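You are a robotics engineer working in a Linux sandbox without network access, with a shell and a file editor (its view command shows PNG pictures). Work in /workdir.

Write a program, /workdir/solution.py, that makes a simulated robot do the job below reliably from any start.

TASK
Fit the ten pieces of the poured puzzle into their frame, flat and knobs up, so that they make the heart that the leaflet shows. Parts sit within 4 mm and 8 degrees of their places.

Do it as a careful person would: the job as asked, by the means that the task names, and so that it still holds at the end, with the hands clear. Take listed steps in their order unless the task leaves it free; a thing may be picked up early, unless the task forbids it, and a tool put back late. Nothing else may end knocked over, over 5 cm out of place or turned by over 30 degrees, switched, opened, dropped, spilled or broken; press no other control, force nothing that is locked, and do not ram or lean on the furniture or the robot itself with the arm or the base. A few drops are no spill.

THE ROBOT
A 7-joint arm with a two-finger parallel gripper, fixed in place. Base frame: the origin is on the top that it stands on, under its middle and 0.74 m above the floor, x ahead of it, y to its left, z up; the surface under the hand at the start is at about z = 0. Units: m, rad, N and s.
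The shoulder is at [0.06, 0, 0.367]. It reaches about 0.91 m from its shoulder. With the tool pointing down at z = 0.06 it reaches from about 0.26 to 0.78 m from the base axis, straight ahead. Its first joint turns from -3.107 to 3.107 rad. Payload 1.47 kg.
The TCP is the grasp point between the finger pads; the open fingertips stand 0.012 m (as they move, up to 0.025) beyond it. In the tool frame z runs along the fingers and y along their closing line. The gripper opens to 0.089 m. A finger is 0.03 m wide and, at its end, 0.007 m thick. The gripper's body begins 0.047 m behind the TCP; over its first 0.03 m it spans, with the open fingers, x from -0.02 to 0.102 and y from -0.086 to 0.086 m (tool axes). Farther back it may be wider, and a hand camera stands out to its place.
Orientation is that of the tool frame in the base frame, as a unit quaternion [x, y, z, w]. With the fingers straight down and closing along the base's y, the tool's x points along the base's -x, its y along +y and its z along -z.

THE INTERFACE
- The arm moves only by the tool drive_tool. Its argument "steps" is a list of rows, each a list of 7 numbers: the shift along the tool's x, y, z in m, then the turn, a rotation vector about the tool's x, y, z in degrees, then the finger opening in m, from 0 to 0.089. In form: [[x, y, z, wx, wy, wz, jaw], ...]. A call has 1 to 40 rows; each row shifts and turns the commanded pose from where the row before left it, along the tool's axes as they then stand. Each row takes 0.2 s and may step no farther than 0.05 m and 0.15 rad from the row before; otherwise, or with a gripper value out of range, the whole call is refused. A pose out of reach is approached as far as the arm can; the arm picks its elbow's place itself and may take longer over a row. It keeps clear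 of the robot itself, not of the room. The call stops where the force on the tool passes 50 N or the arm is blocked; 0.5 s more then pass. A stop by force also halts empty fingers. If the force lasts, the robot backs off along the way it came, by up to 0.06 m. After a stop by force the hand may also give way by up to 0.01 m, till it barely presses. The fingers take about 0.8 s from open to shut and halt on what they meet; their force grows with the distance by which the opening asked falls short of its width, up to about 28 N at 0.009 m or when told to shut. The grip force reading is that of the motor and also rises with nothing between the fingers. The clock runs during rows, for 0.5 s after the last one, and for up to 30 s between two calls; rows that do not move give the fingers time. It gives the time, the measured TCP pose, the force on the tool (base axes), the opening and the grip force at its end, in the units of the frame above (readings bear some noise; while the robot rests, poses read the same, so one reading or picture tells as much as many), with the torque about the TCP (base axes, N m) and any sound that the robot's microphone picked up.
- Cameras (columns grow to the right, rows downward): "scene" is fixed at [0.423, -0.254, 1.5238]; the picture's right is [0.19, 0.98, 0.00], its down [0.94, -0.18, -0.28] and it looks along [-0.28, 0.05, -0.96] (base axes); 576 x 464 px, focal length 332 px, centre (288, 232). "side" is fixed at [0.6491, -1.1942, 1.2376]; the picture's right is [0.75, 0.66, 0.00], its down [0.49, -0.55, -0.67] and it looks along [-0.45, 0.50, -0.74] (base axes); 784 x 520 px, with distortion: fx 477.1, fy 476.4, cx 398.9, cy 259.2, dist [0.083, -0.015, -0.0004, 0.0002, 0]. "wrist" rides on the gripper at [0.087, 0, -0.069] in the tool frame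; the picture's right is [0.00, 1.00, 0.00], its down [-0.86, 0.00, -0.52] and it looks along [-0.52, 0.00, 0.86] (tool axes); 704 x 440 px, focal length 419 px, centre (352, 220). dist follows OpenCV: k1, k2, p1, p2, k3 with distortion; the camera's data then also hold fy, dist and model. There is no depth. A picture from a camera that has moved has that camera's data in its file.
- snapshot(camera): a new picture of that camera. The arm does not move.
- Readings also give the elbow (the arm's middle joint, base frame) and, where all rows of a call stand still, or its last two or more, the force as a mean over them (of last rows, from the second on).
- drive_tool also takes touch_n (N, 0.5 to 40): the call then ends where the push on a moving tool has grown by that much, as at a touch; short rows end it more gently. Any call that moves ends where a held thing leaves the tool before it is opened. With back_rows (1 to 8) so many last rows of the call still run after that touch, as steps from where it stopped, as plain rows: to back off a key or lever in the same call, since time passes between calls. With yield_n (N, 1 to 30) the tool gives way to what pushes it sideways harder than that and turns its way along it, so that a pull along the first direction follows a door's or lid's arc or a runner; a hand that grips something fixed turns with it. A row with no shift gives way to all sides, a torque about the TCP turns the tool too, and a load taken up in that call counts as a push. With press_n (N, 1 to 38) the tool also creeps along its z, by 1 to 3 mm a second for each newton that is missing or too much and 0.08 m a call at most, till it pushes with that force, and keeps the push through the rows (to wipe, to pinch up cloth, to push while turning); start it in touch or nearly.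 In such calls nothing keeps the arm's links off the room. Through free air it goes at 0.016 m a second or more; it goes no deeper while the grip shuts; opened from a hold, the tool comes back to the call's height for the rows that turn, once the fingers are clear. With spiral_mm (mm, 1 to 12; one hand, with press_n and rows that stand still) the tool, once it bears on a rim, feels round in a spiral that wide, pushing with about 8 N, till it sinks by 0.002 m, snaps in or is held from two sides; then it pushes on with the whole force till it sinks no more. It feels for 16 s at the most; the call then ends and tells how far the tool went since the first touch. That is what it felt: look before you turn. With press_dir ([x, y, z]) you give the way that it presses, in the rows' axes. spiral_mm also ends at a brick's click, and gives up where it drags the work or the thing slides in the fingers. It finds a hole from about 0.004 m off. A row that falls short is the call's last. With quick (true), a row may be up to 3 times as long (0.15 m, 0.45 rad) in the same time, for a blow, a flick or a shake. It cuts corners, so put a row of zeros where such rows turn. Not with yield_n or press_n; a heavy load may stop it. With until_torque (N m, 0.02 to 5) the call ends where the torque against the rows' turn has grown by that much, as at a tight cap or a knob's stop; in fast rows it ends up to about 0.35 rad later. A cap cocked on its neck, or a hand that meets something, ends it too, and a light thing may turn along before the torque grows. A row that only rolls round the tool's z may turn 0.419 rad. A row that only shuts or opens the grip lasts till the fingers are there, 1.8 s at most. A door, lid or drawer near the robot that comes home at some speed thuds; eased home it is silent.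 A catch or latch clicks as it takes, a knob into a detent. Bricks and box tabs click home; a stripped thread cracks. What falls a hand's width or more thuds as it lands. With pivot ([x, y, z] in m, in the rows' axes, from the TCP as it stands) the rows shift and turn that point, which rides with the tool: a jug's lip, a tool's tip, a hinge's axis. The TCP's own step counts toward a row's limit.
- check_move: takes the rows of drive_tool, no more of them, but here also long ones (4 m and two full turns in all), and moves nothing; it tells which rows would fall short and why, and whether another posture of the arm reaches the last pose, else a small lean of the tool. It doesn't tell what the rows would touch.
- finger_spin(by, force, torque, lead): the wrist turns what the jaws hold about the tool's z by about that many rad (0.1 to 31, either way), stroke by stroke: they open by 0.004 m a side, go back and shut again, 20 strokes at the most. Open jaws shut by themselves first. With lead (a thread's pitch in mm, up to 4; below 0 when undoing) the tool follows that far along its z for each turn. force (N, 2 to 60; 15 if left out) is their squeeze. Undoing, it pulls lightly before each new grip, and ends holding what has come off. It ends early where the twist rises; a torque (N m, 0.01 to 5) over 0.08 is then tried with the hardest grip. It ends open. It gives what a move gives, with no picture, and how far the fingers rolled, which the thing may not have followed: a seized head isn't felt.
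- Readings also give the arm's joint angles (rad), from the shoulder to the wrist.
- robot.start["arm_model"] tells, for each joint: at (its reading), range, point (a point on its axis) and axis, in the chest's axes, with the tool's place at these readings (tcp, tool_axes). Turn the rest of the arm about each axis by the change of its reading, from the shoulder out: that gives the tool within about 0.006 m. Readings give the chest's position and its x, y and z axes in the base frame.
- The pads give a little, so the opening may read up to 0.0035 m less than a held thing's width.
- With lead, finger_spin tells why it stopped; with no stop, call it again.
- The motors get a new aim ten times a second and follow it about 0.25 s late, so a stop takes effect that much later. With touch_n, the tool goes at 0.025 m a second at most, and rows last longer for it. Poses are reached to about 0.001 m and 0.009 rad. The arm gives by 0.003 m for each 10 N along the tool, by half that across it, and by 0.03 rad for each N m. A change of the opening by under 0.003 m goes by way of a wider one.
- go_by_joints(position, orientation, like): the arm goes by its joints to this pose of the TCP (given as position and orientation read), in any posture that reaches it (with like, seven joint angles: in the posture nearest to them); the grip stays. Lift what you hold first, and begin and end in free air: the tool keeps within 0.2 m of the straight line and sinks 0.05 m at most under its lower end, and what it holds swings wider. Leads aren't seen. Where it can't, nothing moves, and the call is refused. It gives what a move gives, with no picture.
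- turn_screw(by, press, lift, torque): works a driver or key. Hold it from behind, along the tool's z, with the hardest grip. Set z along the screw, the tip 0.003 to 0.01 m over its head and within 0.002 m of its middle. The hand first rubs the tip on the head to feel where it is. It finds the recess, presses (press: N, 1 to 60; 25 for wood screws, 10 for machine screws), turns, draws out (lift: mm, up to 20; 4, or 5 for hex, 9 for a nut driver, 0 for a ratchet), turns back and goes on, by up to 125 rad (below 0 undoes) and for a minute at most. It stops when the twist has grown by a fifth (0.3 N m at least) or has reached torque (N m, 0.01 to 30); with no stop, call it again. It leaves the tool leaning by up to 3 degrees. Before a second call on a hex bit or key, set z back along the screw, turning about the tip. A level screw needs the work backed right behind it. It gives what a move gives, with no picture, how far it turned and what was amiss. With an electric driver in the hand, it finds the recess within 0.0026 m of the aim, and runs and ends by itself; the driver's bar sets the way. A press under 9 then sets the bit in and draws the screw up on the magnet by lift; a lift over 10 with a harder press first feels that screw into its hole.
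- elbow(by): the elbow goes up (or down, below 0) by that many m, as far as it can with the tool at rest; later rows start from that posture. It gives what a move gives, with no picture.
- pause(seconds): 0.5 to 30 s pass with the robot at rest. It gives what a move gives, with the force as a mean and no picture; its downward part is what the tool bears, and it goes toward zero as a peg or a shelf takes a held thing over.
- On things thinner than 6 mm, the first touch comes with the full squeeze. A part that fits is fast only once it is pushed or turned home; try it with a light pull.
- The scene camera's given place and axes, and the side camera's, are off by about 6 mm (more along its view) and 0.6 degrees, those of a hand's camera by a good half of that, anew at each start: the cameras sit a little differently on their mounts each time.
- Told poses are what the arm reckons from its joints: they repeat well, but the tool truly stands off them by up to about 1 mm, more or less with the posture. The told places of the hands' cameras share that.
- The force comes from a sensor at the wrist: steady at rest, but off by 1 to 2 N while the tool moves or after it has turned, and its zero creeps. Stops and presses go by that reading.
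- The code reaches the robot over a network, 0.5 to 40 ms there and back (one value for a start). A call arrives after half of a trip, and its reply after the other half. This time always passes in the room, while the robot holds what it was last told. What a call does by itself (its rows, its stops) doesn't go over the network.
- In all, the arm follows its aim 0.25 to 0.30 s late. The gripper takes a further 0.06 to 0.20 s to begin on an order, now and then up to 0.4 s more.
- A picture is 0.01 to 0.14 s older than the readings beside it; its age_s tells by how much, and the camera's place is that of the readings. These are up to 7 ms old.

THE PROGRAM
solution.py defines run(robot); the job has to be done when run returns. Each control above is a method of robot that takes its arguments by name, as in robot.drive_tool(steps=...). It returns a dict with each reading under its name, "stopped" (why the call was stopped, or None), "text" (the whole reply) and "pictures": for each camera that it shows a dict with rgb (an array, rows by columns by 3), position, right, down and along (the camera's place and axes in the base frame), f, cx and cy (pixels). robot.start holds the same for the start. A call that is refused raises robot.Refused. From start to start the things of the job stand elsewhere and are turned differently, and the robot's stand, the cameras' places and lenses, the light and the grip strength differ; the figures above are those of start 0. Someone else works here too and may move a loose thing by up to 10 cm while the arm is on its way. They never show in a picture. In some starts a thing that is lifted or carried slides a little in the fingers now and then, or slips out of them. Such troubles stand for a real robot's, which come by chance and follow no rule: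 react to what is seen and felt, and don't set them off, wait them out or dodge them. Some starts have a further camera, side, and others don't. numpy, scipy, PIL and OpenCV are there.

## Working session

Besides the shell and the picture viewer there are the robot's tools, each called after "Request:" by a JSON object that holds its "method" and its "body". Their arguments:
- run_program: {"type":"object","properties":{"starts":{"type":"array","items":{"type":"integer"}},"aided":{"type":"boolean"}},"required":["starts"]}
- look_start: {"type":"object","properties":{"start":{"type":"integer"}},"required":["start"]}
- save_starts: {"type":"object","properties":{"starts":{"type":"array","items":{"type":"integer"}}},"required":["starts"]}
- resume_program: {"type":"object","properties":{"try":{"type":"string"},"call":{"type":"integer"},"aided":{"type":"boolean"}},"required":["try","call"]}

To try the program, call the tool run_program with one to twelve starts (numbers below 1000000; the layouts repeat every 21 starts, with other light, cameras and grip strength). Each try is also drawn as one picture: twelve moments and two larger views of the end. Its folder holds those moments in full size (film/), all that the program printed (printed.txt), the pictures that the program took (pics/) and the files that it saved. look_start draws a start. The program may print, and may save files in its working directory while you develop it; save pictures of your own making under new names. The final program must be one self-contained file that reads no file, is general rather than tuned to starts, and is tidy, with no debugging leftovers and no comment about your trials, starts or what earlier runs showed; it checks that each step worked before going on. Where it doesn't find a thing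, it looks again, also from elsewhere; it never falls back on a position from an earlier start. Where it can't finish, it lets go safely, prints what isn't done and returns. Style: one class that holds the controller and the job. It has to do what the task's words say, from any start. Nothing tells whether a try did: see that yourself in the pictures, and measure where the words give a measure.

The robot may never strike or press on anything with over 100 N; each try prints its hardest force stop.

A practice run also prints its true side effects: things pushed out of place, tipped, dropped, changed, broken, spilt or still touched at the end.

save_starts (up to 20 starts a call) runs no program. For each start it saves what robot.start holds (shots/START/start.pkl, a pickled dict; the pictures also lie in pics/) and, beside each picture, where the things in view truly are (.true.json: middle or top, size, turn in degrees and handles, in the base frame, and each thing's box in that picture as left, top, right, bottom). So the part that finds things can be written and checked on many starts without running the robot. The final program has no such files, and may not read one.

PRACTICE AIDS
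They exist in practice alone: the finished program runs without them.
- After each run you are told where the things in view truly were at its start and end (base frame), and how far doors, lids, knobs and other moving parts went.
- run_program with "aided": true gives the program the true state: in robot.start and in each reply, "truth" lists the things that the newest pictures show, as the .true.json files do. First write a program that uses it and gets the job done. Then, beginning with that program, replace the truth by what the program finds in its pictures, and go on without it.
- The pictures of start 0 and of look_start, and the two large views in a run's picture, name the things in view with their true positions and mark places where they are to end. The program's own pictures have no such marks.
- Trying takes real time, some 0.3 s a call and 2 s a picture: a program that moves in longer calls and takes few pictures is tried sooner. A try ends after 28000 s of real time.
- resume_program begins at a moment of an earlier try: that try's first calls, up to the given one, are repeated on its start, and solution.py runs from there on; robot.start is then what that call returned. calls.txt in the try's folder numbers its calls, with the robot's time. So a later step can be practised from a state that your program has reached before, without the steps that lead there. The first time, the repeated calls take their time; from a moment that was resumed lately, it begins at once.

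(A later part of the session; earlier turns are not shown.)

View /workdir/v/w0.png

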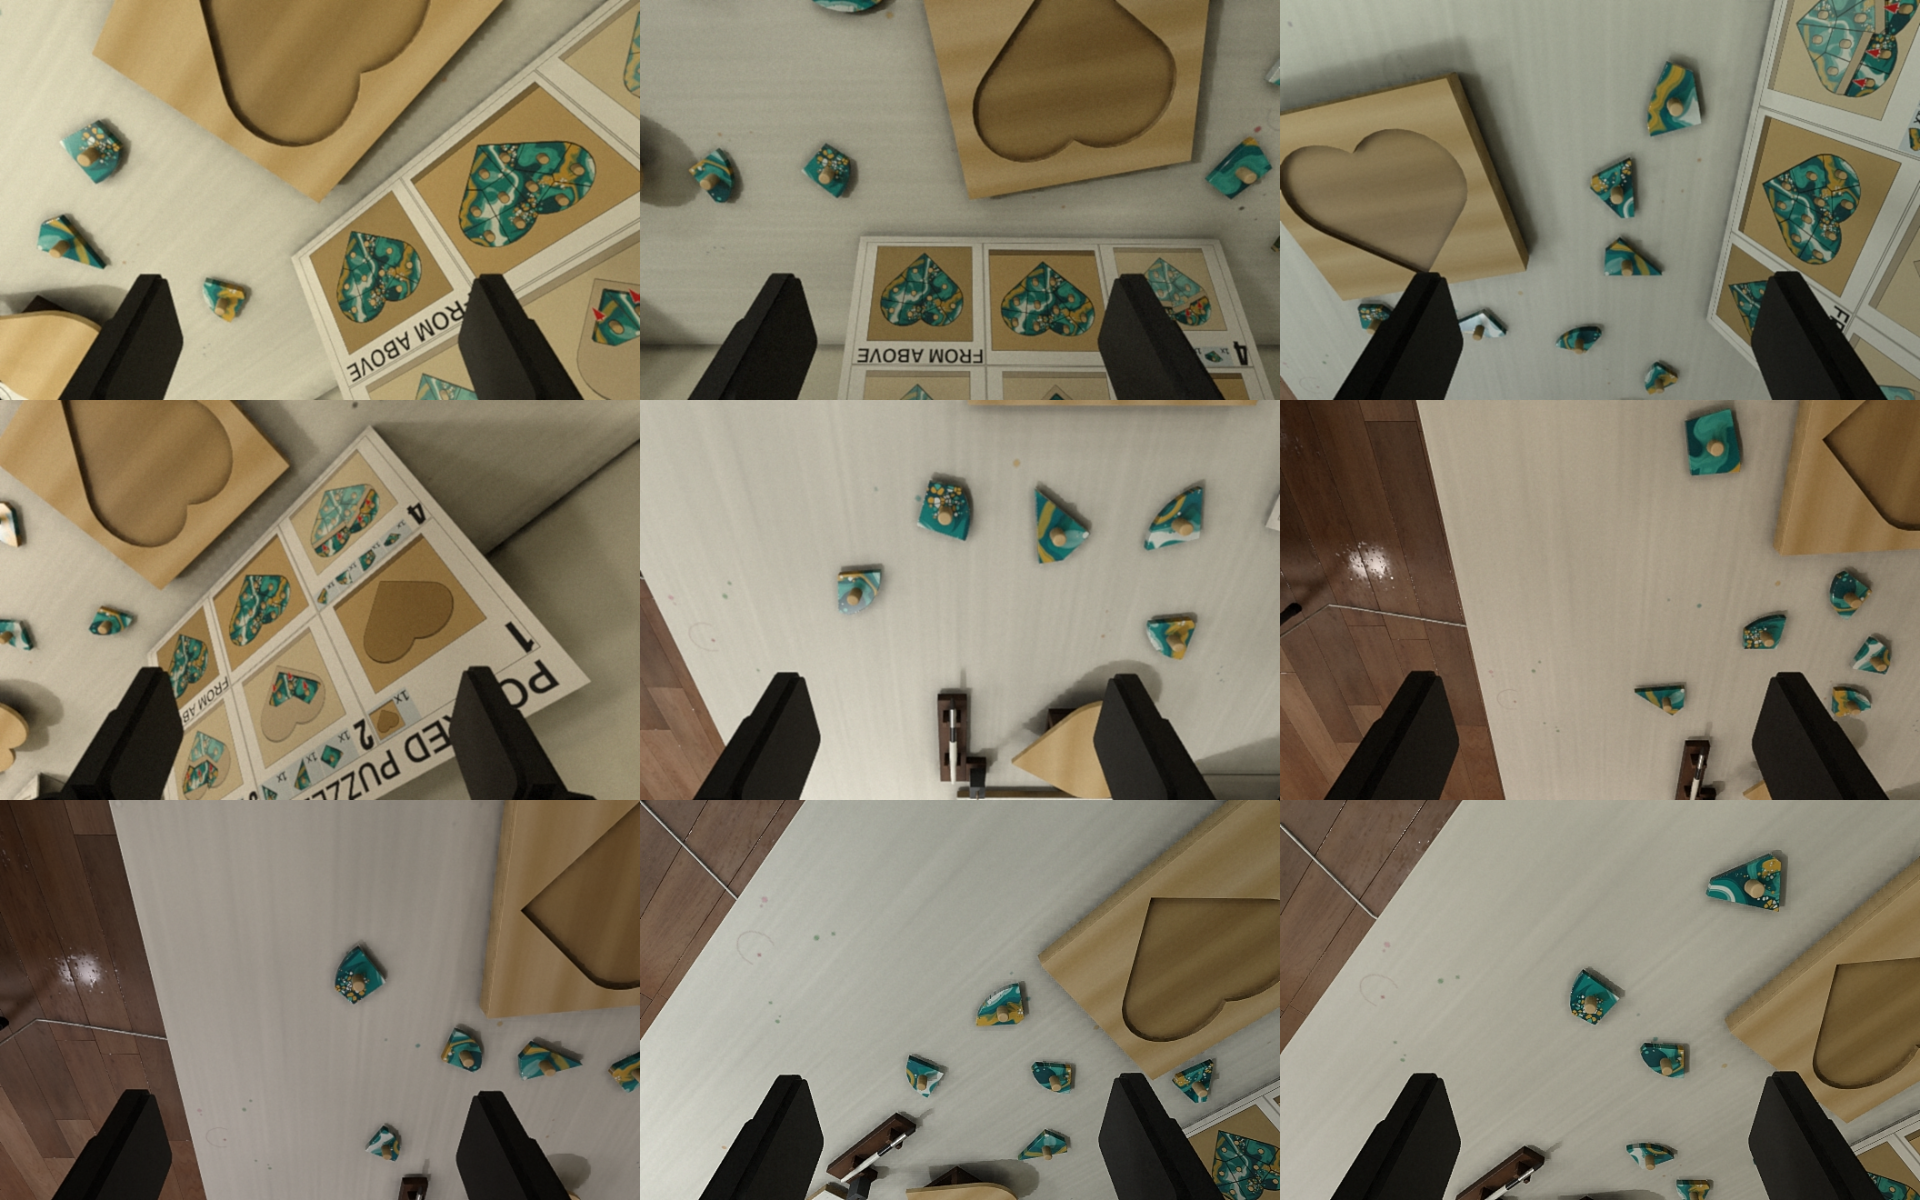

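View /workdir/v/w1.png

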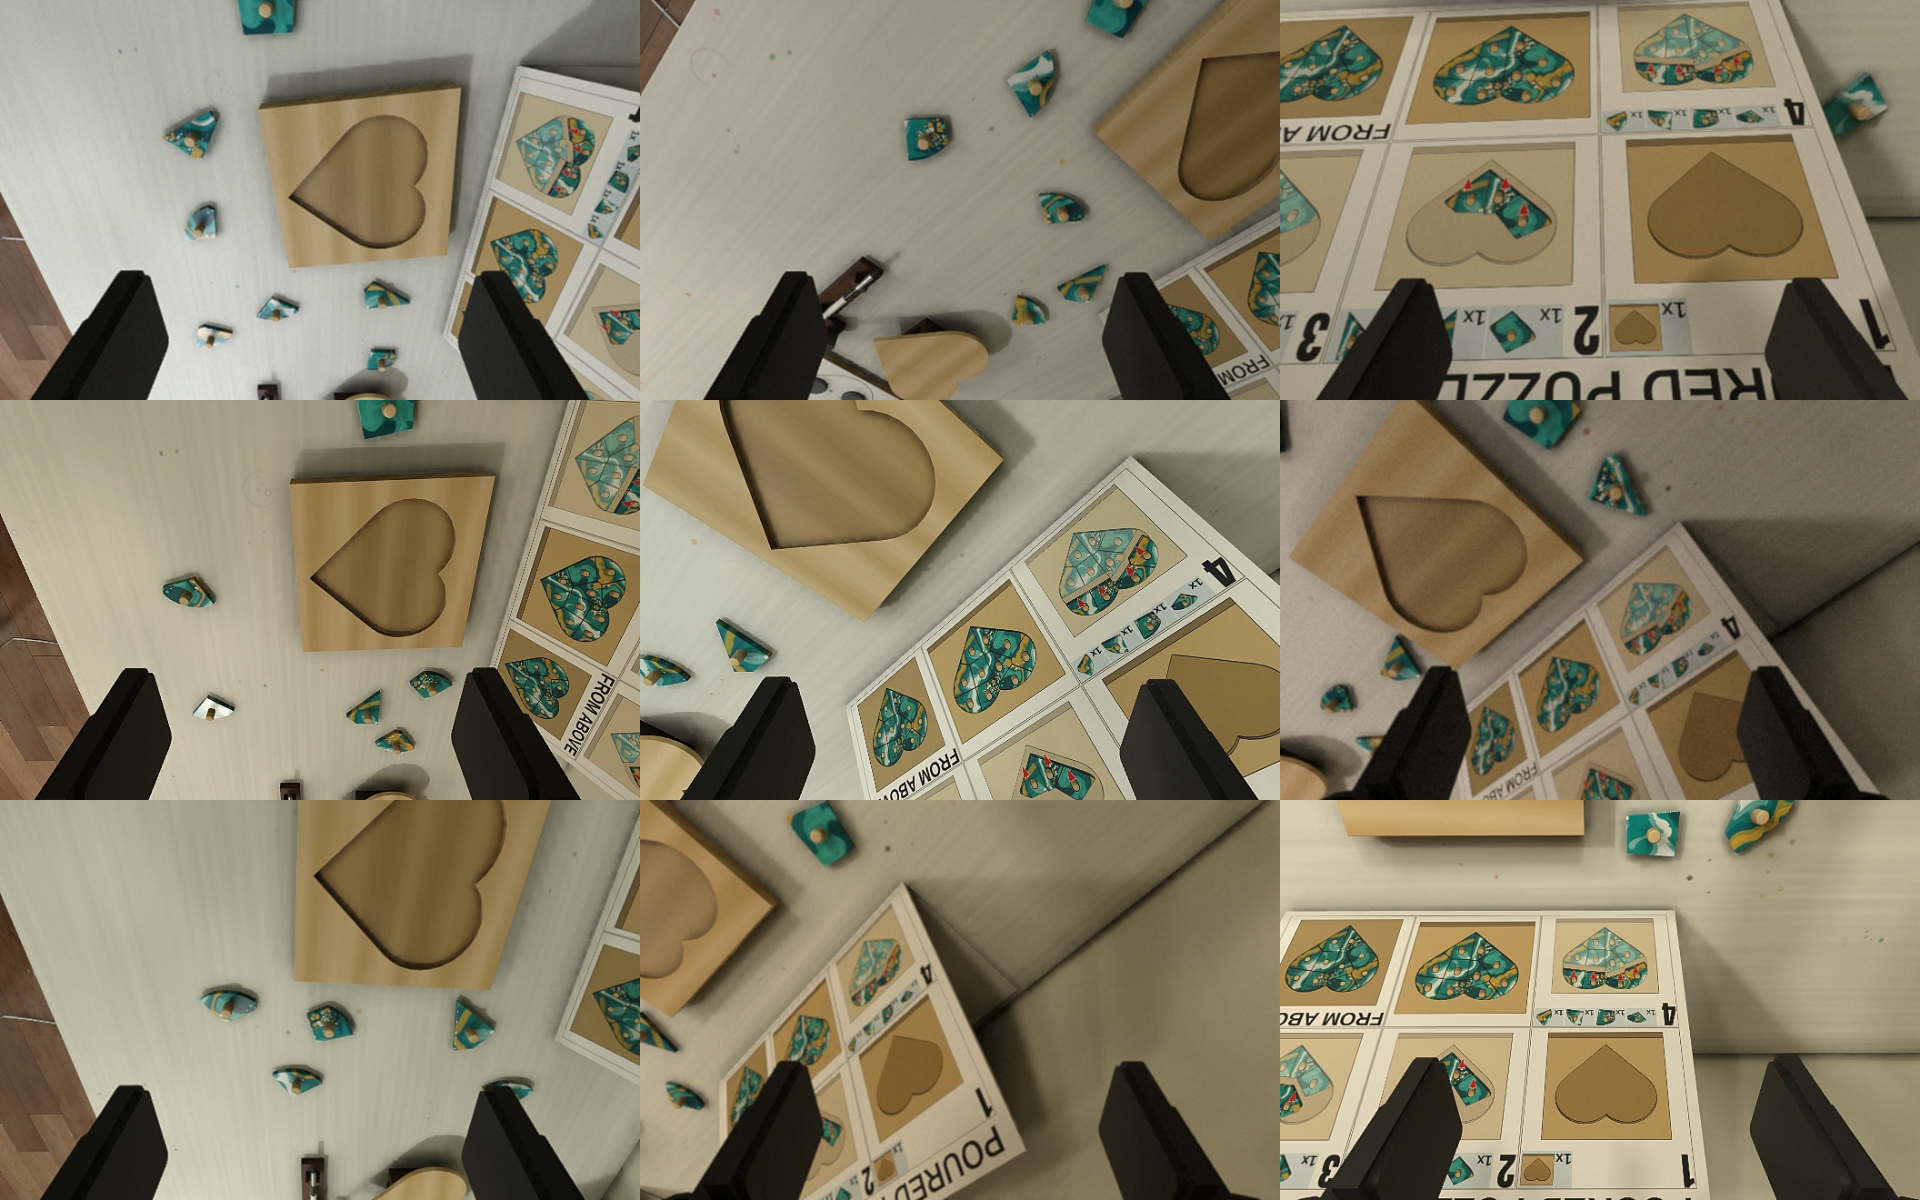

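```bash
cd /workdir; cat > topv.py <<'E'
import json,pickle,glob,numpy as np,cv2
def proj(c,P):
    d=P-np.array(c['position'])
    x=d@np.array(c['right']);y=d@np.array(c['down']);z=d@np.array(c['along'])
    x=x/z;y=y/z
    if 'dist' in c:
        k1,k2,p1,p2,k3=c['dist'];r=x*x+y*y;g=1+k1*r+k2*r*r+k3*r**3
        x,y=x*g+2*p1*x*y+p2*(r+2*x*x),y*g+p1*(r+2*y*y)+2*p2*x*y
    return np.stack([c['f']*x+c['cx'],c.get('fy',c['f'])*y+c['cy']],-1)
if __name__=='__main__':
  for s in list(range(23))+[42]:
    d=pickle.load(open(f'shots/{s}/start.pkl','rb'))
    for n in('scene','side'):
        c=d['pictures'][n]; print(s,n,c['position'],c['along'].round(2),c['f'],c['rgb'].shape[:2],c.get('dist'),c.get('model'),end=' | ')
    print()
  ims=[]
  for s in range(12):
    d=pickle.load(open(f'shots/{s}/start.pkl','rb'))
    ims.append(cv2.resize(d['pictures']['scene']['rgb'][...,::-1],(480,387)))
  cv2.imwrite('v/sc.png',np.vstack([np.hstack(ims[i*4:i*4+4]) for i in range(3)]))
E
python3 topv.py
```

```text
0 scene [ 0.423  -0.254   1.5238] [-0.28  0.05 -0.96] 332.3 (464, 576) None None | 0 side [ 0.6491 -1.1942  1.2376] [-0.45  0.5  -0.74] 477.1 (520, 784) [ 0.083  -0.015  -0.0004  0.0002  0.    ] radial | 
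1 scene [-0.4412 -1.1361  1.2154] [ 0.09  0.69 -0.72] 351.6 (464, 576) None None | 1 side [0.3336 0.6004 1.2146] [-0.29 -0.42 -0.86] 404.4 (520, 784) [ 0.083  -0.015  -0.0004  0.0002  0.    ] radial | 
2 scene [ 1.6043 -0.3814  0.9938] [-0.8   0.02 -0.6 ] 367.9 (464, 576) None None | 2 side [ 1.237  -0.7462  1.3419] [-0.62  0.2  -0.76] 475.0 (520, 784) [ 0.083  -0.015  -0.0004  0.0002  0.    ] radial | 
3 scene [ 0.3576 -0.8163  1.5257] [-0.25  0.19 -0.95] 374.7 (464, 576) None None | 3 side [-0.0876 -1.5036  1.3127] [-0.12  0.64 -0.76] 489.6 (520, 784) [ 0.083  -0.015  -0.0004  0.0002  0.    ] radial | 
4 scene [ 1.1594 -1.0799  1.128 ] [-0.65  0.41 -0.64] 360.5 (464, 576) None None | 4 side [ 1.3784 -0.2619  1.1276] [-0.7  -0.02 -0.71] 479.1 (520, 784) [ 0.083  -0.015  -0.0004  0.0002  0.    ] radial | 
5 scene [-0.1581 -0.2477  1.5195] [ 0.23 -0.07 -0.97] 354.2 (464, 576) None None | 5 side [ 1.6377 -0.4654  1.5042] [-0.68  0.05 -0.74] 599.2 (520, 784) [ 0.083  -0.015  -0.0004  0.0002  0.    ] radial | 
6 scene [ 1.6098 -0.2515  0.977 ] [-0.77 -0.04 -0.64] 355.5 (464, 576) None None | 6 side [ 2.2203 -0.843   1.3913] [-0.81  0.18 -0.55] 688.6 (520, 784) [ 0.083  -0.015  -0.0004  0.0002  0.    ] radial | 
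7 scene [ 0.6267 -1.1303  1.3079] [-0.43  0.42 -0.8 ] 379.1 (464, 576) None None | 7 side [0.4731 0.1734 1.3298] [-0.23 -0.37 -0.9 ] 348.5 (520, 784) [ 0.083  -0.015  -0.0004  0.0002  0.    ] radial | 
8 scene [ 0.7222 -1.3701  1.0228] [-0.51  0.62 -0.59] 364.2 (464, 576) None None | 8 side [-1.5547 -0.4424  1.2238] [ 0.72 -0.03 -0.69] 546.5 (520, 784) [ 0.083  -0.015  -0.0004  0.0002  0.    ] radial | 
9 scene [ 1.3068 -0.2725  1.2518] [-0.58 -0.   -0.81] 349.1 (464, 576) None None | 9 side [ 1.1394 -0.9823  1.2522] [-0.57  0.37 -0.74] 445.7 (520, 784) [ 0.083  -0.015  -0.0004  0.0002  0.    ] radial | 
10 scene [ 0.3868 -1.3914  1.1733] [-0.36  0.66 -0.66] 358.0 (464, 576) None None | 10 side [ 0.8388 -0.3625  1.2465] [-0.5   0.1  -0.86] 425.2 (520, 784) [ 0.083  -0.015  -0.0004  0.0002  0.    ] radial | 
11 scene [-0.2497 -1.5427  0.9237] [-0.03  0.83 -0.56] 371.3 (464, 576) None None | 11 side [-0.8319 -1.8061  1.0972] [ 0.22  0.85 -0.48] 562.0 (520, 784) [ 0.083  -0.015  -0.0004  0.0002  0.    ] radial | 
12 scene [ 0.8904 -0.4851  1.5168] [-0.39  0.08 -0.92] 361.4 (464, 576) None None | 12 side [ 1.5168 -0.6614  1.5261] [-0.68  0.15 -0.72] 578.5 (520, 784) [ 0.083  -0.015  -0.0004  0.0002  0.    ] radial | 
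13 scene [-0.0746 -1.9712  1.2402] [-0.08  0.81 -0.59] 461.0 (464, 576) None None | 13 side [ 0.4114 -1.6908  1.4505] [-0.3   0.69 -0.66] 572.8 (520, 784) [ 0.083  -0.015  -0.0004  0.0002  0.    ] radial | 
14 scene [ 0.1387 -1.4692  1.3035] [-0.21  0.65 -0.73] 364.0 (464, 576) None None | 14 side [ 0.7001 -1.0379  1.3029] [-0.42  0.35 -0.84] 479.2 (520, 784) [ 0.083  -0.015  -0.0004  0.0002  0.    ] radial | 
15 scene [ 1.935  -0.7231  1.1455] [-0.83  0.14 -0.54] 434.6 (464, 576) None None | 15 side [ 1.1475 -0.9397  1.3717] [-0.53  0.27 -0.81] 478.6 (520, 784) [ 0.083  -0.015  -0.0004  0.0002  0.    ] radial | 
16 scene [ 0.8496 -1.2637  1.0647] [-0.54  0.47 -0.7 ] 338.6 (464, 576) None None | 16 side [ 0.1393 -1.7811  1.0652] [-0.22  0.76 -0.61] 440.6 (520, 784) [ 0.083  -0.015  -0.0004  0.0002  0.    ] radial | 
17 scene [-0.2892 -1.546   0.997 ] [-0.02  0.78 -0.62] 350.6 (464, 576) None None | 17 side [-1.4084 -1.5643  1.16  ] [ 0.46  0.71 -0.54] 571.0 (520, 784) [ 0.083  -0.015  -0.0004  0.0002  0.    ] radial | 
18 scene [ 0.5048 -2.0472  1.158 ] [-0.3   0.79 -0.53] 452.0 (464, 576) None None | 18 side [ 0.8157 -1.5371  0.9665] [-0.51  0.64 -0.58] 470.6 (520, 784) [ 0.083  -0.015  -0.0004  0.0002  0.    ] radial | 
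19 scene [ 1.7568 -1.1425  1.1281] [-0.76  0.38 -0.53] 440.2 (464, 576) None None | 19 side [ 1.3962 -0.5056  1.2515] [-0.65  0.1  -0.75] 466.1 (520, 784) [ 0.083  -0.015  -0.0004  0.0002  0.    ] radial | 
20 scene [ 1.5873 -0.2544  0.899 ] [-0.83 -0.01 -0.55] 358.5 (464, 576) None None | 20 side [ 1.3468 -1.1879  0.8994] [-0.74  0.46 -0.49] 463.4 (520, 784) [ 0.083  -0.015  -0.0004  0.0002  0.    ] radial | 
21 scene [ 0.8327 -1.2561  1.0316] [-0.55  0.56 -0.62] 363.3 (464, 576) None None | 21 side [ 0.0364 -1.6827  1.0319] [-0.17  0.8  -0.57] 475.0 (520, 784) [ 0.083  -0.015  -0.0004  0.0002  0.    ] radial | 
22 scene [-0.4787  0.4564  1.5318] [ 0.07 -0.35 -0.93] 361.1 (464, 576) None None | 22 side [-0.3354 -1.1293  1.2275] [ 0.03  0.63 -0.77] 462.5 (520, 784) [ 0.083  -0.015  -0.0004  0.0002  0.    ] radial | 
42 scene [ 0.4245 -0.7733  1.5215] [-0.25  0.21 -0.94] 370.2 (464, 576) None None | 42 side [ 0.7991 -1.2219  1.0947] [-0.52  0.53 -0.67] 475.0 (520, 784) [ 0.083  -0.015  -0.0004  0.0002  0.    ] radial | 
```

View /workdir/v/sc.png

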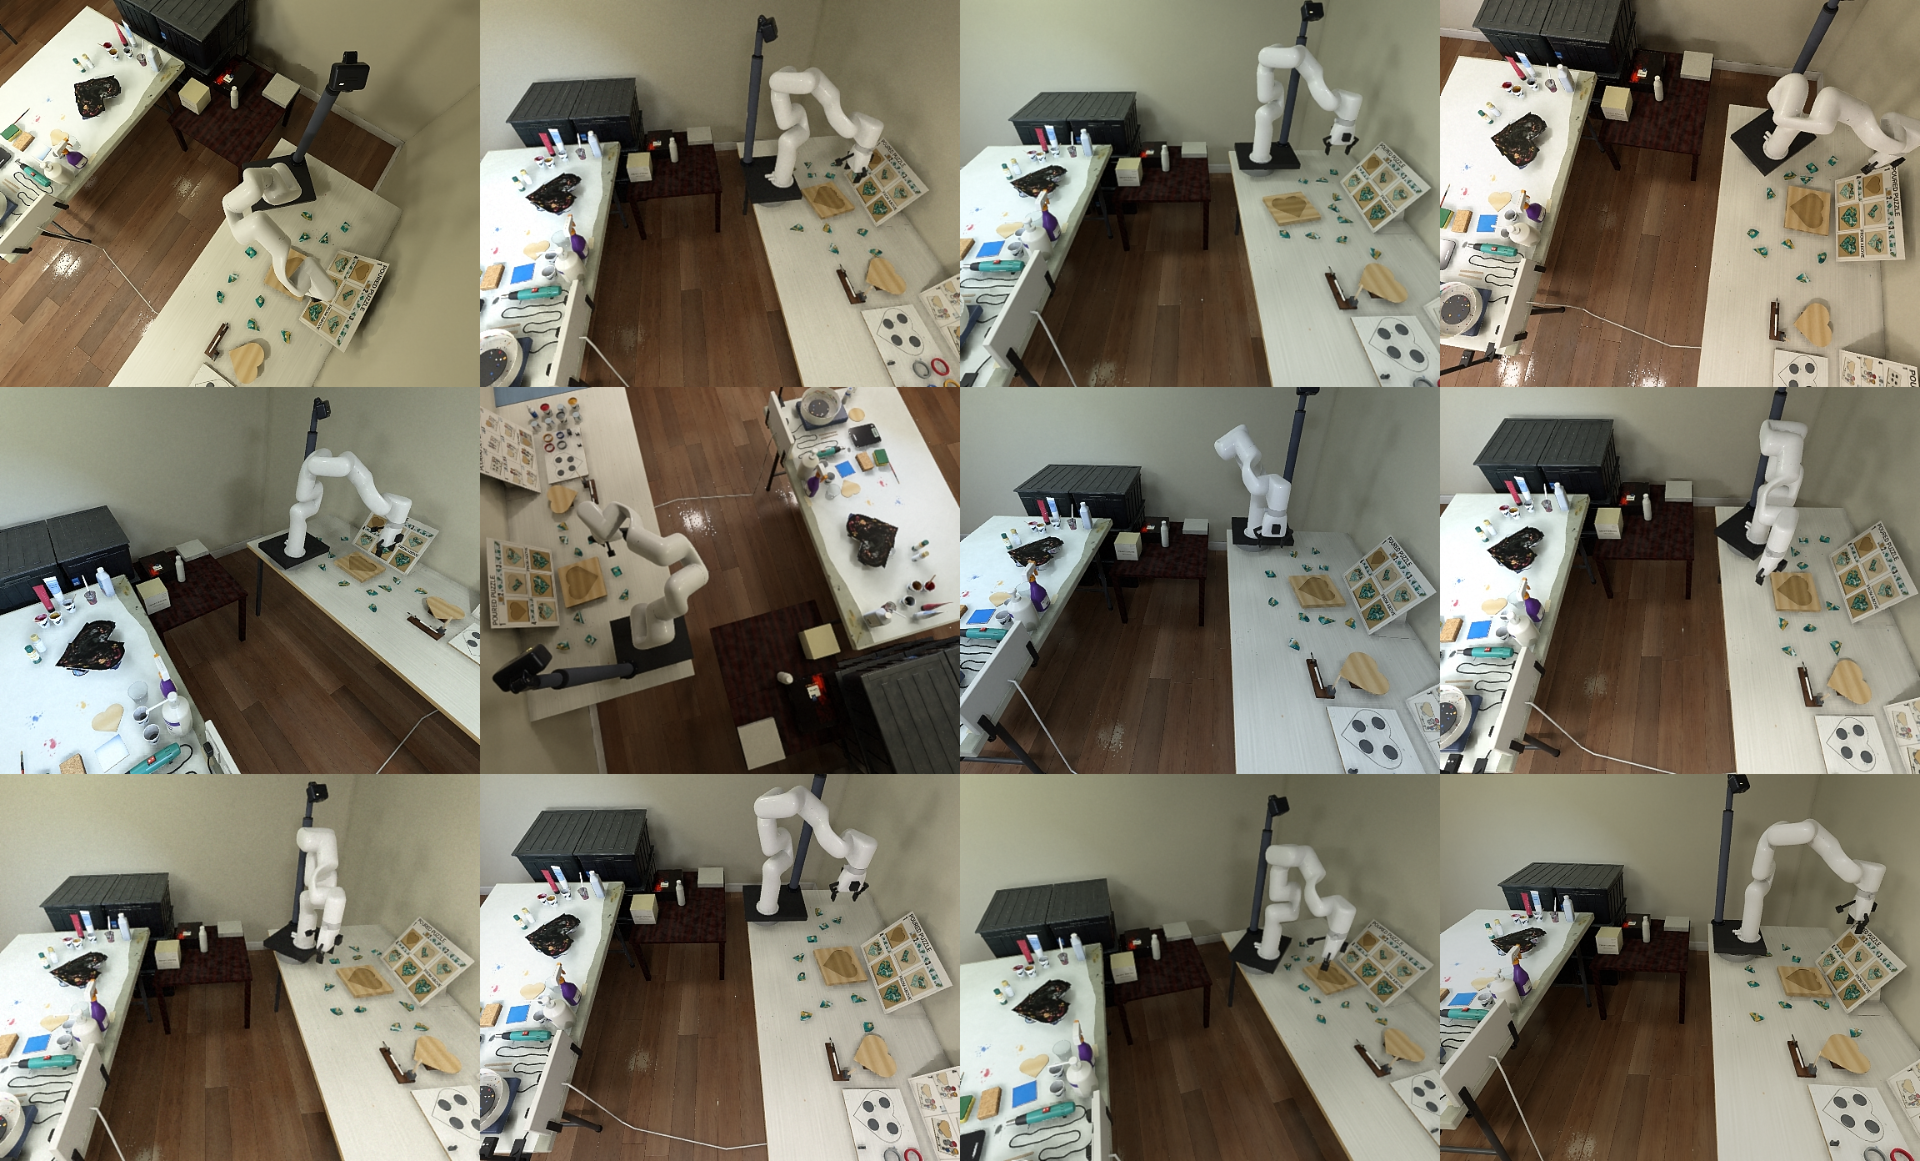

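```bash
cd /workdir; mkdir -p dev; cat > dev/base.py <<'E'
import numpy as np, pickle, time, cv2
from scipy.spatial.transform import Rotation as Ro
CAMP=np.array([0.087,0,-0.069]); CAMA=np.array([-0.5175,0,0.8557])
def Rz(a): return Ro.from_rotvec([0,0,a]).as_matrix()
def down(yaw,tilt=0.0):
    # tilt>0: the fingers point away from the camera side (outward at yaw = bearing)
    return Rz(yaw)@np.diag([-1.,1,-1])@Ro.from_rotvec([0,-tilt,0]).as_matrix()
class B:
    def __init__(s,robot):
        s.r=robot; s.last=robot.start; s.jaw=0.089; s.n=0; s.sync()
    def sync(s):
        s.p=np.array(s.last['position']); s.R=Ro.from_quat(s.last['orientation']).as_matrix()
    def rows(s,way,jaw,step=0.045,turn=0.14):
        rows=[];p,R=s.p,s.R
        for P,Q in way:
            P=np.array(P,float); w=Ro.from_matrix(R.T@Q).as_rotvec()
            n=max(1,int(np.ceil(max(np.linalg.norm(P-p)/step,np.linalg.norm(w)/turn))))
            d=(P-p)/n; dR=Ro.from_rotvec(w/n).as_matrix()
            for i in range(n):
                rows.append([*map(float,R.T@d),*map(float,np.degrees(w/n)),jaw]); R=R@dR
            p,R=P,Q
        return rows
    def go(s,*way,jaw=None,step=0.045,**kw):
        if jaw is not None: s.jaw=jaw
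        rows=s.rows(way,s.jaw,step)
        for i in range(0,len(rows),40):
            s.last=s.r.drive_tool(steps=rows[i:i+40],**kw)
            if s.last['stopped']: print('STOP',s.last['stopped']); s.sync(); return s.last
        s.p,s.R=np.array(way[-1][0],float),way[-1][1]
        e=np.array(s.last['position'])-s.p; er=Ro.from_matrix(Ro.from_quat(s.last['orientation']).as_matrix()@s.R.T).as_rotvec()
        print('t',s.last['clock'],'err mm',(e*1e3).round(1),'deg',np.degrees(er).round(2),s.last['joint angles'])
        return s.last
    def campose(s,target,dist,R):
        return np.array(target)-R@(CAMP+CAMA*dist),R
    def snap(s,name,cam='wrist'):
        r=s.r.snapshot(camera=cam)
        d={k:v for k,v in r.items() if k!='pictures'}; d['pictures']={k:dict(v) for k,v in r['pictures'].items()}
        pickle.dump(d,open(f'{s.n:03d}_{name}.pkl','wb')); s.n+=1
        return r
E
cat dev/base.py > solution.py; cat >> solution.py <<'E'
def run(robot):
    b=B(robot)
    print(robot.start['truth'])
    T=robot.start['truth']; T=T['things'] if isinstance(T,dict) else T
    t0=time.time()
    r=b.go((b.p+[-0.1,-0.05,0.1],b.R)); print(time.time()-t0); print(r.keys(),type(r),type(r['pictures']),list(r['pictures'])); print(r['text'])
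    r=b.snap('a'); print(time.time()-t0); print(r.keys()); print(r['text'])
    r=robot.check_move(steps=b.rows([([0.85,0,0.03],down(0))],0.089,10,10)); print(r)
    r=robot.check_move(steps=b.rows([([0.15,0.1,0.03],down(0))],0.089,10,10)); print(r)
    r=robot.check_move(steps=b.rows([([0.4,0,0.1],down(1.5)),([0.4,0,0.1],down(3)),([0.4,0,0.1],down(0)),([0.4,0,0.1],down(-1.5)),([0.4,0,0.1],down(-3))],0.089,10,10)); print(r)
    fr=[t for t in T if t['name']=='puzzle frame'][0]; lf=[t for t in T if t['name']=='puzzle leaflet'][0]
    c=np.array(fr['centre']); c[2]=0.026
    ya=np.radians(lf['yaw']+90)
    b.go(b.campose(c,0.32,down(ya,-0.544))); b.snap('frame')
    L=np.array(lf['centre'])
    b.go((b.p+[0,0,0.05],down(ya,0)))
    b.go(b.campose(L,0.36,down(ya,0.35))); b.snap('leaf'); b.snap('leaf_s','side')
E
```

```text
(no output)
```

Request:
{"method": "run_program", "body": {"starts": [0], "aided": true}}

```text
start 0: the program ran to its end; ended at 6 s after 11 calls; force stops 0; side effects: none; picture: runs/004_start0/film.png
truly, at the start (base frame, m): puzzle frame middle [0.473, 0.008, 0.013], turned -38.0 degrees; puzzle piece middle [0.762, -0.084, 0.012], turned 124.0 degrees; puzzle piece middle [0.524, -0.37, 0.012], turned -170.0 degrees; puzzle piece middle [0.306, 0.126, 0.012], turned 7.0 degrees; puzzle piece middle [0.345, 0.239, 0.012], turned -146.0 degrees; puzzle piece middle [0.334, -0.173, 0.012], turned -92.0 degrees; puzzle piece middle [0.302, 0.362, 0.012], turned 39.0 degrees; puzzle piece middle [0.68, -0.228, 0.012], turned 155.0 degrees; puzzle piece middle [0.582, -0.177, 0.012], turned -57.0 degrees; puzzle piece middle [0.202, 0.169, 0.012], turned -4.0 degrees; puzzle piece middle [0.446, -0.291, 0.012],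 turned -15.0 degrees; puzzle leaflet middle [0.624, 0.21, 0.133], turned -45.0 degrees
truly, at the end (base frame, m): puzzle frame middle [0.473, 0.008, 0.013], turned -38.0 degrees; puzzle piece middle [0.762, -0.084, 0.012], turned 124.0 degrees; puzzle piece middle [0.524, -0.37, 0.012], turned -170.0 degrees; puzzle piece middle [0.306, 0.126, 0.012], turned 7.0 degrees; puzzle piece middle [0.345, 0.239, 0.012], turned -146.0 degrees; puzzle piece middle [0.334, -0.173, 0.012], turned -92.0 degrees; puzzle piece middle [0.302, 0.362, 0.012], turned 39.0 degrees; puzzle piece middle [0.68, -0.228, 0.012], turned 155.0 degrees; puzzle piece middle [0.582, -0.177, 0.012], turned -57.0 degrees; puzzle piece middle [0.202, 0.169, 0.012], turned -4.0 degrees; puzzle piece middle [0.446, -0.291, 0.012], turned -15.0 degrees; puzzle leaflet middle [0.624, 0.21, 0.133], turned -45.0 degrees
265], 'yaw': -45.0, 'tilt': 0, 'foot_top_z': [0.0, 0.265]}], 'pictures': {}}
{'stopped': None, 'text': 'would fall short: row 1, 2, 3 (row 1: joint 2, 7 at its end (1 is at the shoulder); short by 0.101 m and 0.611 rad; another posture of the arm reaches the last pose)', 'would fall short': 'row 1, 2, 3 (row 1: joint 2, 7 at its end (1 is at the shoulder); short by 0.101 m and 0.611 rad; another posture of the arm reaches the last pose)', 'truth': [{'name': 'puzzle frame', 'centre': [0.473, 0.008, 0.013], 'size': [0.22, 0.21, 0.026], 'yaw': -38.0, 'tilt': 0, 'foot_top_z': [0.0, 0.026]}, {'name': 'puzzle piece', 'centre': [0.762, -0.084, 0.012], 'size': [0.049, 0.065, 0.024], 'yaw': 124.0, 'tilt': 0, 'foot_top_z': [0.0, 0.024]}, {'name': 'puzzle piece', 'centre': [0.524, -0.37, 0.012], 'size': [0.064, 0.042, 0.024], 'yaw': -170.0, 'tilt': 0, 'foot_top_z': [0.0, 0.024]}, {'name': 'puzzle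 piece', 'centre': [0.306, 0.126, 0.012], 'size': [0.043, 0.066, 0.024], 'yaw': 7.0, 'tilt': 0, 'foot_top_z': [0.0, 0.024]}, {'name': 'puzzle piece', 'centre': [0.345, 0.239, 0.012], 'size': [0.045, 0.07, 0.024], 'yaw': -146.0, 'tilt': 0, 'foot_top_z': [0.0, 0.024]}, {'name': 'puzzle piece', 'centre': [0.334, -0.173, 0.012], 'size': [0.069, 0.064, 0.024], 'yaw': -92.0, 'tilt': 0, 'foot_top_z': [0.0, 0.024]}, {'name': 'puzzle piece', 'centre': [0.302, 0.362, 0.012], 'size': [0.041, 0.052, 0.024], 'yaw': 39.0, 'tilt': 0, 'foot_top_z': [0.0, 0.024]}, {'name': 'puzzle piece', 'centre': [0.68, -0.228, 0.012], 'size': [0.05, 0.068, 0.024], 'yaw': 155.0, 'tilt': 0, 'foot_top_z': [0.0, 0.024]}, {'name': 'puzzle piece', 'centre': [0.582, -0.177, 0.012], 'size': [0.047, 0.047, 0.024], 'yaw': -57.0, 'tilt': 0, 'foot_top_z': [0.0, 0.024]}, {'name': 'puzzle piece', 'centre': [0.202, 0.169, 0.012], 'size': [0.054, 0.063, 0.024], 'yaw': -4.0, 'tilt': 0, 'foot_top_z': [0.0, 0.024]}, {'name': 'puzzle piece', 'centre': [0.446, -0.291, 0.012], 'size': [0.047, 0.054, 0.024], 'yaw': -15.0, 'tilt': 0, 'foot_top_z': [0.0, 0.024]}, {'name': 'puzzle leaflet', 'centre': [0.624, 0.21, 0.133], 'size': [0.42, 0.193, 0.265], 'yaw': -45.0, 'tilt': 0, 'foot_top_z': [0.0, 0.265]}], 'pictures': {}}
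t 3.5 err mm [ 0.4  0.2 -0.7] deg [-0.01  0.21 -0.11] [-0.785, 1.021, 1.452, 1.73, -0.991, 1.932, -3.061]
t 4.9 err mm [-0.4 -0.4  0.6] deg [0.11 0.04 0.18] [-1.306, 1.155, 1.852, 2.108, -1.072, 1.58, -3.065]
t 6.0 err mm [ 0.1 -0.5  0.2] deg [-0.07  0.32 -0.07] [-1.426, 1.302, 1.958, 2.302, -1.166, 1.323, -2.971]
```

```bash
cd /workdir/runs/004_start0; ls -R . | head -50; cut -c1-420 printed.txt; cut -c1-200 calls.txt
```

```text
.:
000_a.pkl
001_frame.pkl
002_leaf.pkl
003_leaf_s.pkl
calls.txt
film
film.png
pics
printed.txt
solution.py

./film:
00_0s.png
01_0s.png
02_0s.png
03_6s.png
04_6s.png
05_6s.png
06_6s.png
07_6s.png
08_6s.png
09_6s.png
10_6s.png
11_6s.png

./pics:
000_scene.json
000_scene.png
000_side.json
000_side.png
000_wrist.json
000_wrist.png
002_wrist.json
002_wrist.png
007_wrist.json
007_wrist.png
011_wrist.json
011_wrist.png
012_side.json
012_side.png
[{'name': 'puzzle frame', 'centre': [0.473, 0.008, 0.013], 'size': [0.22, 0.21, 0.026], 'yaw': -38.0, 'tilt': 0, 'foot_top_z': [0.0, 0.026]}, {'name': 'puzzle piece', 'centre': [0.762, -0.084, 0.012], 'size': [0.049, 0.065, 0.024], 'yaw': 124.0, 'tilt': 0, 'foot_top_z': [0.0, 0.024]}, {'name': 'puzzle piece', 'centre': [0.524, -0.37, 0.012], 'size': [0.064, 0.042, 0.024], 'yaw': -170.0, 'tilt': 0, 'foot_top_z': [0.0,
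t 1.4 err mm [-0.3  0.3 -0.2] deg [ 0.11 -0.34  0.  ] [-1.85, 0.857, 2.103, 2.271, -0.719, 1.438, -2.576]
0.6571996212005615
dict_keys(['stopped', 'text', 'clock', 'position', 'orientation', 'contact_force', 'ft_torque', 'opening', 'gripper_force', 'joint angles', 'elbow', "joints allow a turn about the tool's z of", 'chest position', 'chest axes', 'truth', 'pictures']) <class 'dict'> <class 'dict'> []
clock: 1.4
position: [0.4334, -0.0248, 0.3469]
orientation: [0.0, 1.0, 0.001, 0.004]
contact_force: [-0.5, -0.3, -0.5]
ft_torque: [0.04, -0.07, 0.0]
opening: 0.0888
gripper_force: 0.1
joint angles: [-1.85, 0.857, 2.103, 2.271, -0.719, 1.438, -2.576]
elbow: [0.0471, -0.209, 0.5791]
joints allow a turn about the tool's z of: [6.109, -0.873]
chest position: [0.0001, 0.0001, 0.3669]
chest axes: [[1.0, 0.0, 0.0], [0.0, 1.0, 0.0], [0.0, 0.0, 1.0]]
1.2981784343719482
dict_keys(['stopped', 'text', 'taken', 'truth', 'pictures'])
taken
{'stopped': None, 'text': 'would fall short: row 1 (row 1: the arm is stretched; short by 0.084 m and 0.0 rad; no clear posture reaches the last pose from here)', 'would fall short': 'row 1 (row 1: the arm is stretched; short by 0.084 m and 0.0 rad; no clear posture reaches the last pose from here)', 'truth': [{'name': 'puzzle frame', 'centre': [0.473, 0.008, 0.013], 'size': [0.22, 0.21, 0.026], 'yaw': -38.0, 'tilt':
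{'stopped': None, 'text': "would fall short: row 1 (row 1: the arm would meet the robot's body; short by 0.197 m and 0.0 rad; no clear posture reaches the last pose from here; it does with the tool turned by [0.0, 0.524, 0.0] rad about the base axes)", 'would fall short': "row 1 (row 1: the arm would meet the robot's body; short by 0.197 m and 0.0 rad; no clear posture reaches the last pose from here; it does with th
{'stopped': None, 'text': 'would fall short: row 1, 2, 3 (row 1: joint 2, 7 at its end (1 is at the shoulder); short by 0.101 m and 0.611 rad; another posture of the arm reaches the last pose)', 'would fall short': 'row 1, 2, 3 (row 1: joint 2, 7 at its end (1 is at the shoulder); short by 0.101 m and 0.611 rad; another posture of the arm reaches the last pose)', 'truth': [{'name': 'puzzle frame', 'centre': [0.473, 0
t 3.5 err mm [ 0.4  0.2 -0.7] deg [-0.01  0.21 -0.11] [-0.785, 1.021, 1.452, 1.73, -0.991, 1.932, -3.061]
t 4.9 err mm [-0.4 -0.4  0.6] deg [0.11 0.04 0.18] [-1.306, 1.155, 1.852, 2.108, -1.072, 1.58, -3.065]
t 6.0 err mm [ 0.1 -0.5  0.2] deg [-0.07  0.32 -0.07] [-1.426, 1.302, 1.958, 2.302, -1.166, 1.323, -2.971]
1 1.4 s drive_tool
2 1.4 s snapshot
3 1.4 s check_move
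4 1.4 s check_move
5 1.4 s check_move
6 3.5 s drive_tool
7 3.5 s snapshot
8 4.9 s drive_tool
9 6.0 s drive_tool
10 6.1 s snapshot
11 6.1 s snapshot
```

View /workdir/runs/004_start0/film.png

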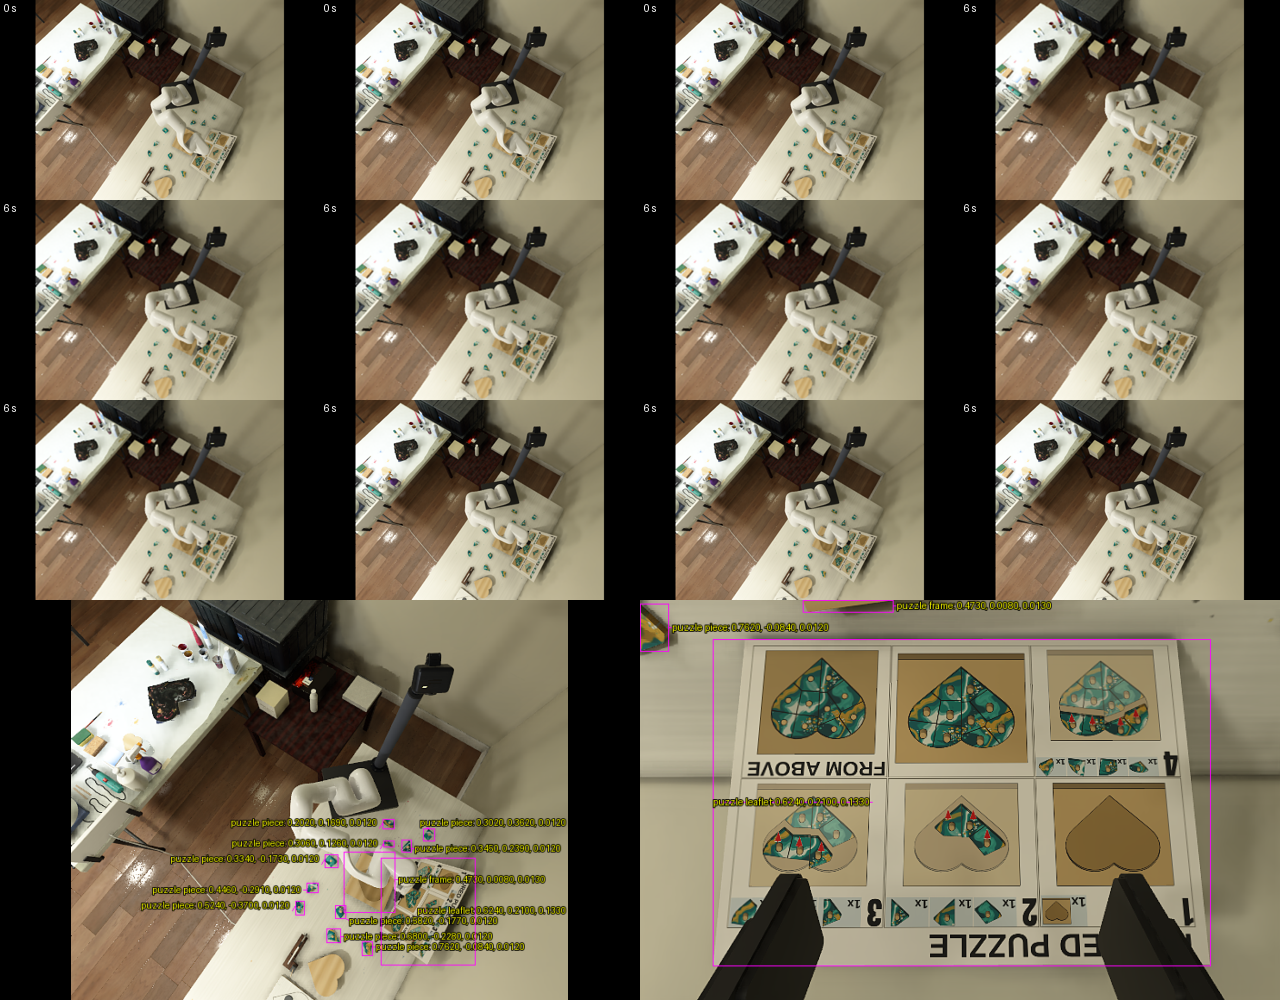

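```bash
cd /workdir; cat > dev/kin.py <<'E'
from scipy.optimize import least_squares
# zero-pose axes of the arm (base frame)
PT=np.array([[.06,0,.367],[.06,0,.367],[.06,0,.66],[.1125,0,.66],[.19,0,.3175],[.19,0,.3175],[.266,0,.2205]])
AX=np.array([[0,0,1.],[0,1,0],[0,0,1],[0,-1,0],[0,0,-1],[0,1,0],[0,0,-1]])
def fk_model(m,q):
    R=np.eye(3);t=np.zeros(3);pts=[]
    for p,a,q0,qi in zip(m['point'],m['axis'],m['at'],q):
        p=np.array(p);a=np.array(a);a=a/np.linalg.norm(a)
        pts.append((R@p+t,R@a))
        Q=Ro.from_rotvec(a*(qi-q0)).as_matrix()
        t=t+R@(p-Q@p);R=R@Q
    return R@np.array(m['tcp'])+t+[0,0,.367],R@np.array(m['tool_axes']).T,pts
E
cat > t.py <<'E'
exec(open('dev/base.py').read());exec(open('dev/kin.py').read())
np.set_printoptions(precision=4,suppress=True)
for s in (0,1,13):
    m=pickle.load(open(f'shots/{s}/start.pkl','rb'))['arm_model']
    p,R,pts=fk_model(m,np.zeros(7)); print(p,R)
    for a in pts: print(*a)
m=pickle.load(open(f'shots/0/start.pkl','rb'))['arm_model']
for s in range(1,8):
    d=pickle.load(open(f'shots/{s}/start.pkl','rb'))
    print(fk_model(m,d['arm_model']['at'])[0]-d['position'])
E
python3 t.py
```

```text
[-0.0409 -0.0002  1.2495] [[-1.      0.0003 -0.    ]
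 [-0.0003 -1.     -0.0001]
 [-0.     -0.0001  1.    ]]
[0.06 0.   0.  ] [0. 0. 1.]
[0.06 0.   0.  ] [-0.  1.  0.]
[ 0.06   -0.0001  0.2931] [-0.0001  0.0001  1.    ]
[ 0.1125 -0.0001  0.2931] [-0.0002  1.      0.    ]
[ 0.035  -0.0001  0.6356] [ 0. -0.  1.]
[ 0.035  -0.0001  0.6356] [-0.0002  1.      0.0001]
[-0.041  -0.0001  0.7327] [-0.     -0.0001  1.    ]
[-0.041  -0.      1.2494] [[-1.     -0.0002  0.    ]
 [ 0.0002 -1.     -0.    ]
 [ 0.     -0.      1.    ]]
[0.06 0.   0.  ] [0. 0. 1.]
[0.06 0.   0.  ] [0. 1. 0.]
[ 0.06   -0.      0.2931] [ 0. -0.  1.]
[0.1125 0.0001 0.293 ] [-0.  1.  0.]
[ 0.035  -0.      0.6355] [-0.0001 -0.      1.    ]
[ 0.035  -0.      0.6355] [0.0001 1.     0.    ]
[-0.041   0.      0.7326] [ 0. -0.  1.]
[-0.041   0.0001  1.2492] [[-1. -0. -0.]
 [ 0. -1. -0.]
 [-0. -0.  1.]]
[0.06 0.   0.  ] [0. 0. 1.]
[0.06 0.   0.  ] [0.0001 1.     0.    ]
[0.06  0.    0.293] [-0.  0.  1.]
[ 0.1125 -0.      0.293 ] [0.0001 1.     0.    ]
[ 0.035  -0.      0.6354] [-0.  0.  1.]
[ 0.035  -0.      0.6354] [-0.  1. -0.]
[-0.041   0.      0.7324] [-0. -0.  1.]
[0.0001 0.0001 0.    ]
[0.0001 0.0001 0.0001]
[ 0.0001 -0.0001  0.    ]
[-0.0002 -0.     -0.    ]
[ 0.0002  0.0001 -0.    ]
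[ 0.0002  0.0001 -0.    ]
[-0.0001 -0.     -0.0001]
```

```bash
cd /workdir; cat > dev/kin.py <<'E'
class Kin:
    def __init__(s,start):
        m=start['arm_model']; s.q0=np.array(m['at']); s.lim=np.array(m['range'])
        c=np.array([0,0,.367])
        s.P=np.array(m['point'])+c; s.A=np.array(m['axis']); s.A/=np.linalg.norm(s.A,axis=1)[:,None]
        s.tcp=np.array(m['tcp'])+c; s.R0=Ro.from_matrix(np.array(m['tool_axes']).T).as_matrix()
    def fk(s,q):
        R=np.eye(3);t=np.zeros(3);P=[];A=[]
        Qs=Ro.from_rotvec(s.A*(q-s.q0)[:,None]).as_matrix()
        for p,a,Q in zip(s.P,s.A,Qs):
            P.append(R@p+t);A.append(R@a); t=t+R@(p-Q@p);R=R@Q
        return R@s.tcp+t,R@s.R0,np.array(P),np.array(A)
    def ik(s,p,R):
        b=np.arctan2(p[1],p[0]-.06); yaw=np.arctan2(-R[1,0],-R[0,0])
        q=np.array([b,0.3,0,2,0,1,(b-yaw)%(2*np.pi)-np.pi]); free=[0,1,3,4,5,6]
        for i in range(60):
            x,Q,P,A=s.fk(q); e=np.r_[p-x,Ro.from_matrix(R@Q.T).as_rotvec()*.3]
            if np.linalg.norm(e)<1e-5: break
            J=np.vstack([np.cross(A,x-P).T,A.T*.3])[:,free]
            d=np.linalg.solve(J.T@J+1e-4*np.eye(6),J.T@e); q[free]+=d/max(1,np.abs(d).max()/.4)
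            q=np.clip(q,*s.lim.T)
        return q,np.linalg.norm(e)
def jgo(b,K,p,R):
    q,e=K.ik(np.array(p),R)
    if e>1e-3: print('no ik',p,e); return False
    try: b.last=b.r.go_by_joints(position=[float(x) for x in p],orientation=Ro.from_matrix(R).as_quat().tolist(),like=q.tolist())
    except b.r.Refused as x: print('refused',x); return False
    b.sync(); print('J t',b.last['clock'],b.last['stopped'],((b.p-p)*1e3).round(1),q.round(2),b.last['joint angles'])
    return True
E
cat dev/base.py dev/kin.py > solution.py; cat >> solution.py <<'E'
def run(robot):
    b=B(robot);K=Kin(robot.start)
    T=robot.start['truth']
    def snap(n):
        r=robot.pause(seconds=0.5); b.last=r; b.sync()
        x=robot.snapshot(camera='wrist'); d={k:v for k,v in r.items() if k!='pictures'}; d['pic']=dict(x['pictures']['wrist'])
        pickle.dump(d,open(f'{b.n:03d}_{n}.pkl','wb')); b.n+=1
    fr=[t for t in T if t['name']=='puzzle frame'][0]; lf=[t for t in T if t['name']=='puzzle leaflet'][0]
    c=np.array(fr['centre']); c[2]=0.026
    ya=np.radians(lf['yaw']+90); be=np.arctan2(c[1],c[0]-.06)
    b.go(([*b.p[:2],0.36],b.R))
    jgo(b,K,np.array([c[0],c[1],0.34]),down(be+np.pi))
    def hop(p,R,z=0.33):
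        q,e=K.ik(p,R)
        if e>1e-3: print('no ik'); return False
        b.go(([*b.p[:2],max(z,b.p[2])],b.R))
        if not jgo(b,K,np.array([*p[:2],max(z,p[2])]),R): return False
        r=b.go((p,R)); return not r['stopped']
    for dy,ti,d in((0,-0.5,0.3),(0,0,0.3),(1.5,-0.3,0.3),(2.8,-0.5,0.26),(2.8,0,0.3),(-1.5,-.3,.3),(-1.5,0,0.25)):
        if hop(*b.campose(c,d,down(be+np.pi+dy,ti))): snap('frame')
    # leaflet
    L=np.array(lf['centre']); u=Rz(ya)@[1,0,0]; v=Rz(ya)@[0,1,0]
    for a in(-.13,0,.13):
        for h in (0.06,0.18):
            P=L-u*.0965+u*h/np.tan(np.radians(60))+v*a; P[2]=h
            if hop(*b.campose(P+[0,0,.015],0.19,down(ya,0.3)),z=0.3): snap('leaf')
    for i,t in enumerate([t for t in T if t['name']=='puzzle piece']):
        P=np.array(t['centre']); be=np.arctan2(P[1],P[0]-.06); r=np.hypot(P[1],P[0]-.06)
        for dy,ti in ((0,-0.5),(0,-0.1),(1.6,0),(-1.6,0),(2.9,0)):
            p,R=b.campose(P,0.17,down(be+np.pi+dy,ti))
            # keep off the leaflet
            pts=np.array([p+R@[x,y,z] for x in(-.04,.12) for y in(-.09,.09) for z in(-.047,-.1)]+[p+R@[0,y,0.012] for y in (-.06,.06)])
            uu=(pts-L)@u+.0965; vv=(pts-L)@v
            if (uu-pts[:,2]/1.73>-0.02).any() and vv.min()<0.23 and vv.max()>-.23: continue
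            if pts[:,2].min()<0.045: continue
            if hop(p,R,z=0.3 if r<.65 else 0.25): snap(f'p{i}')
E
```

```text
(no output)
```

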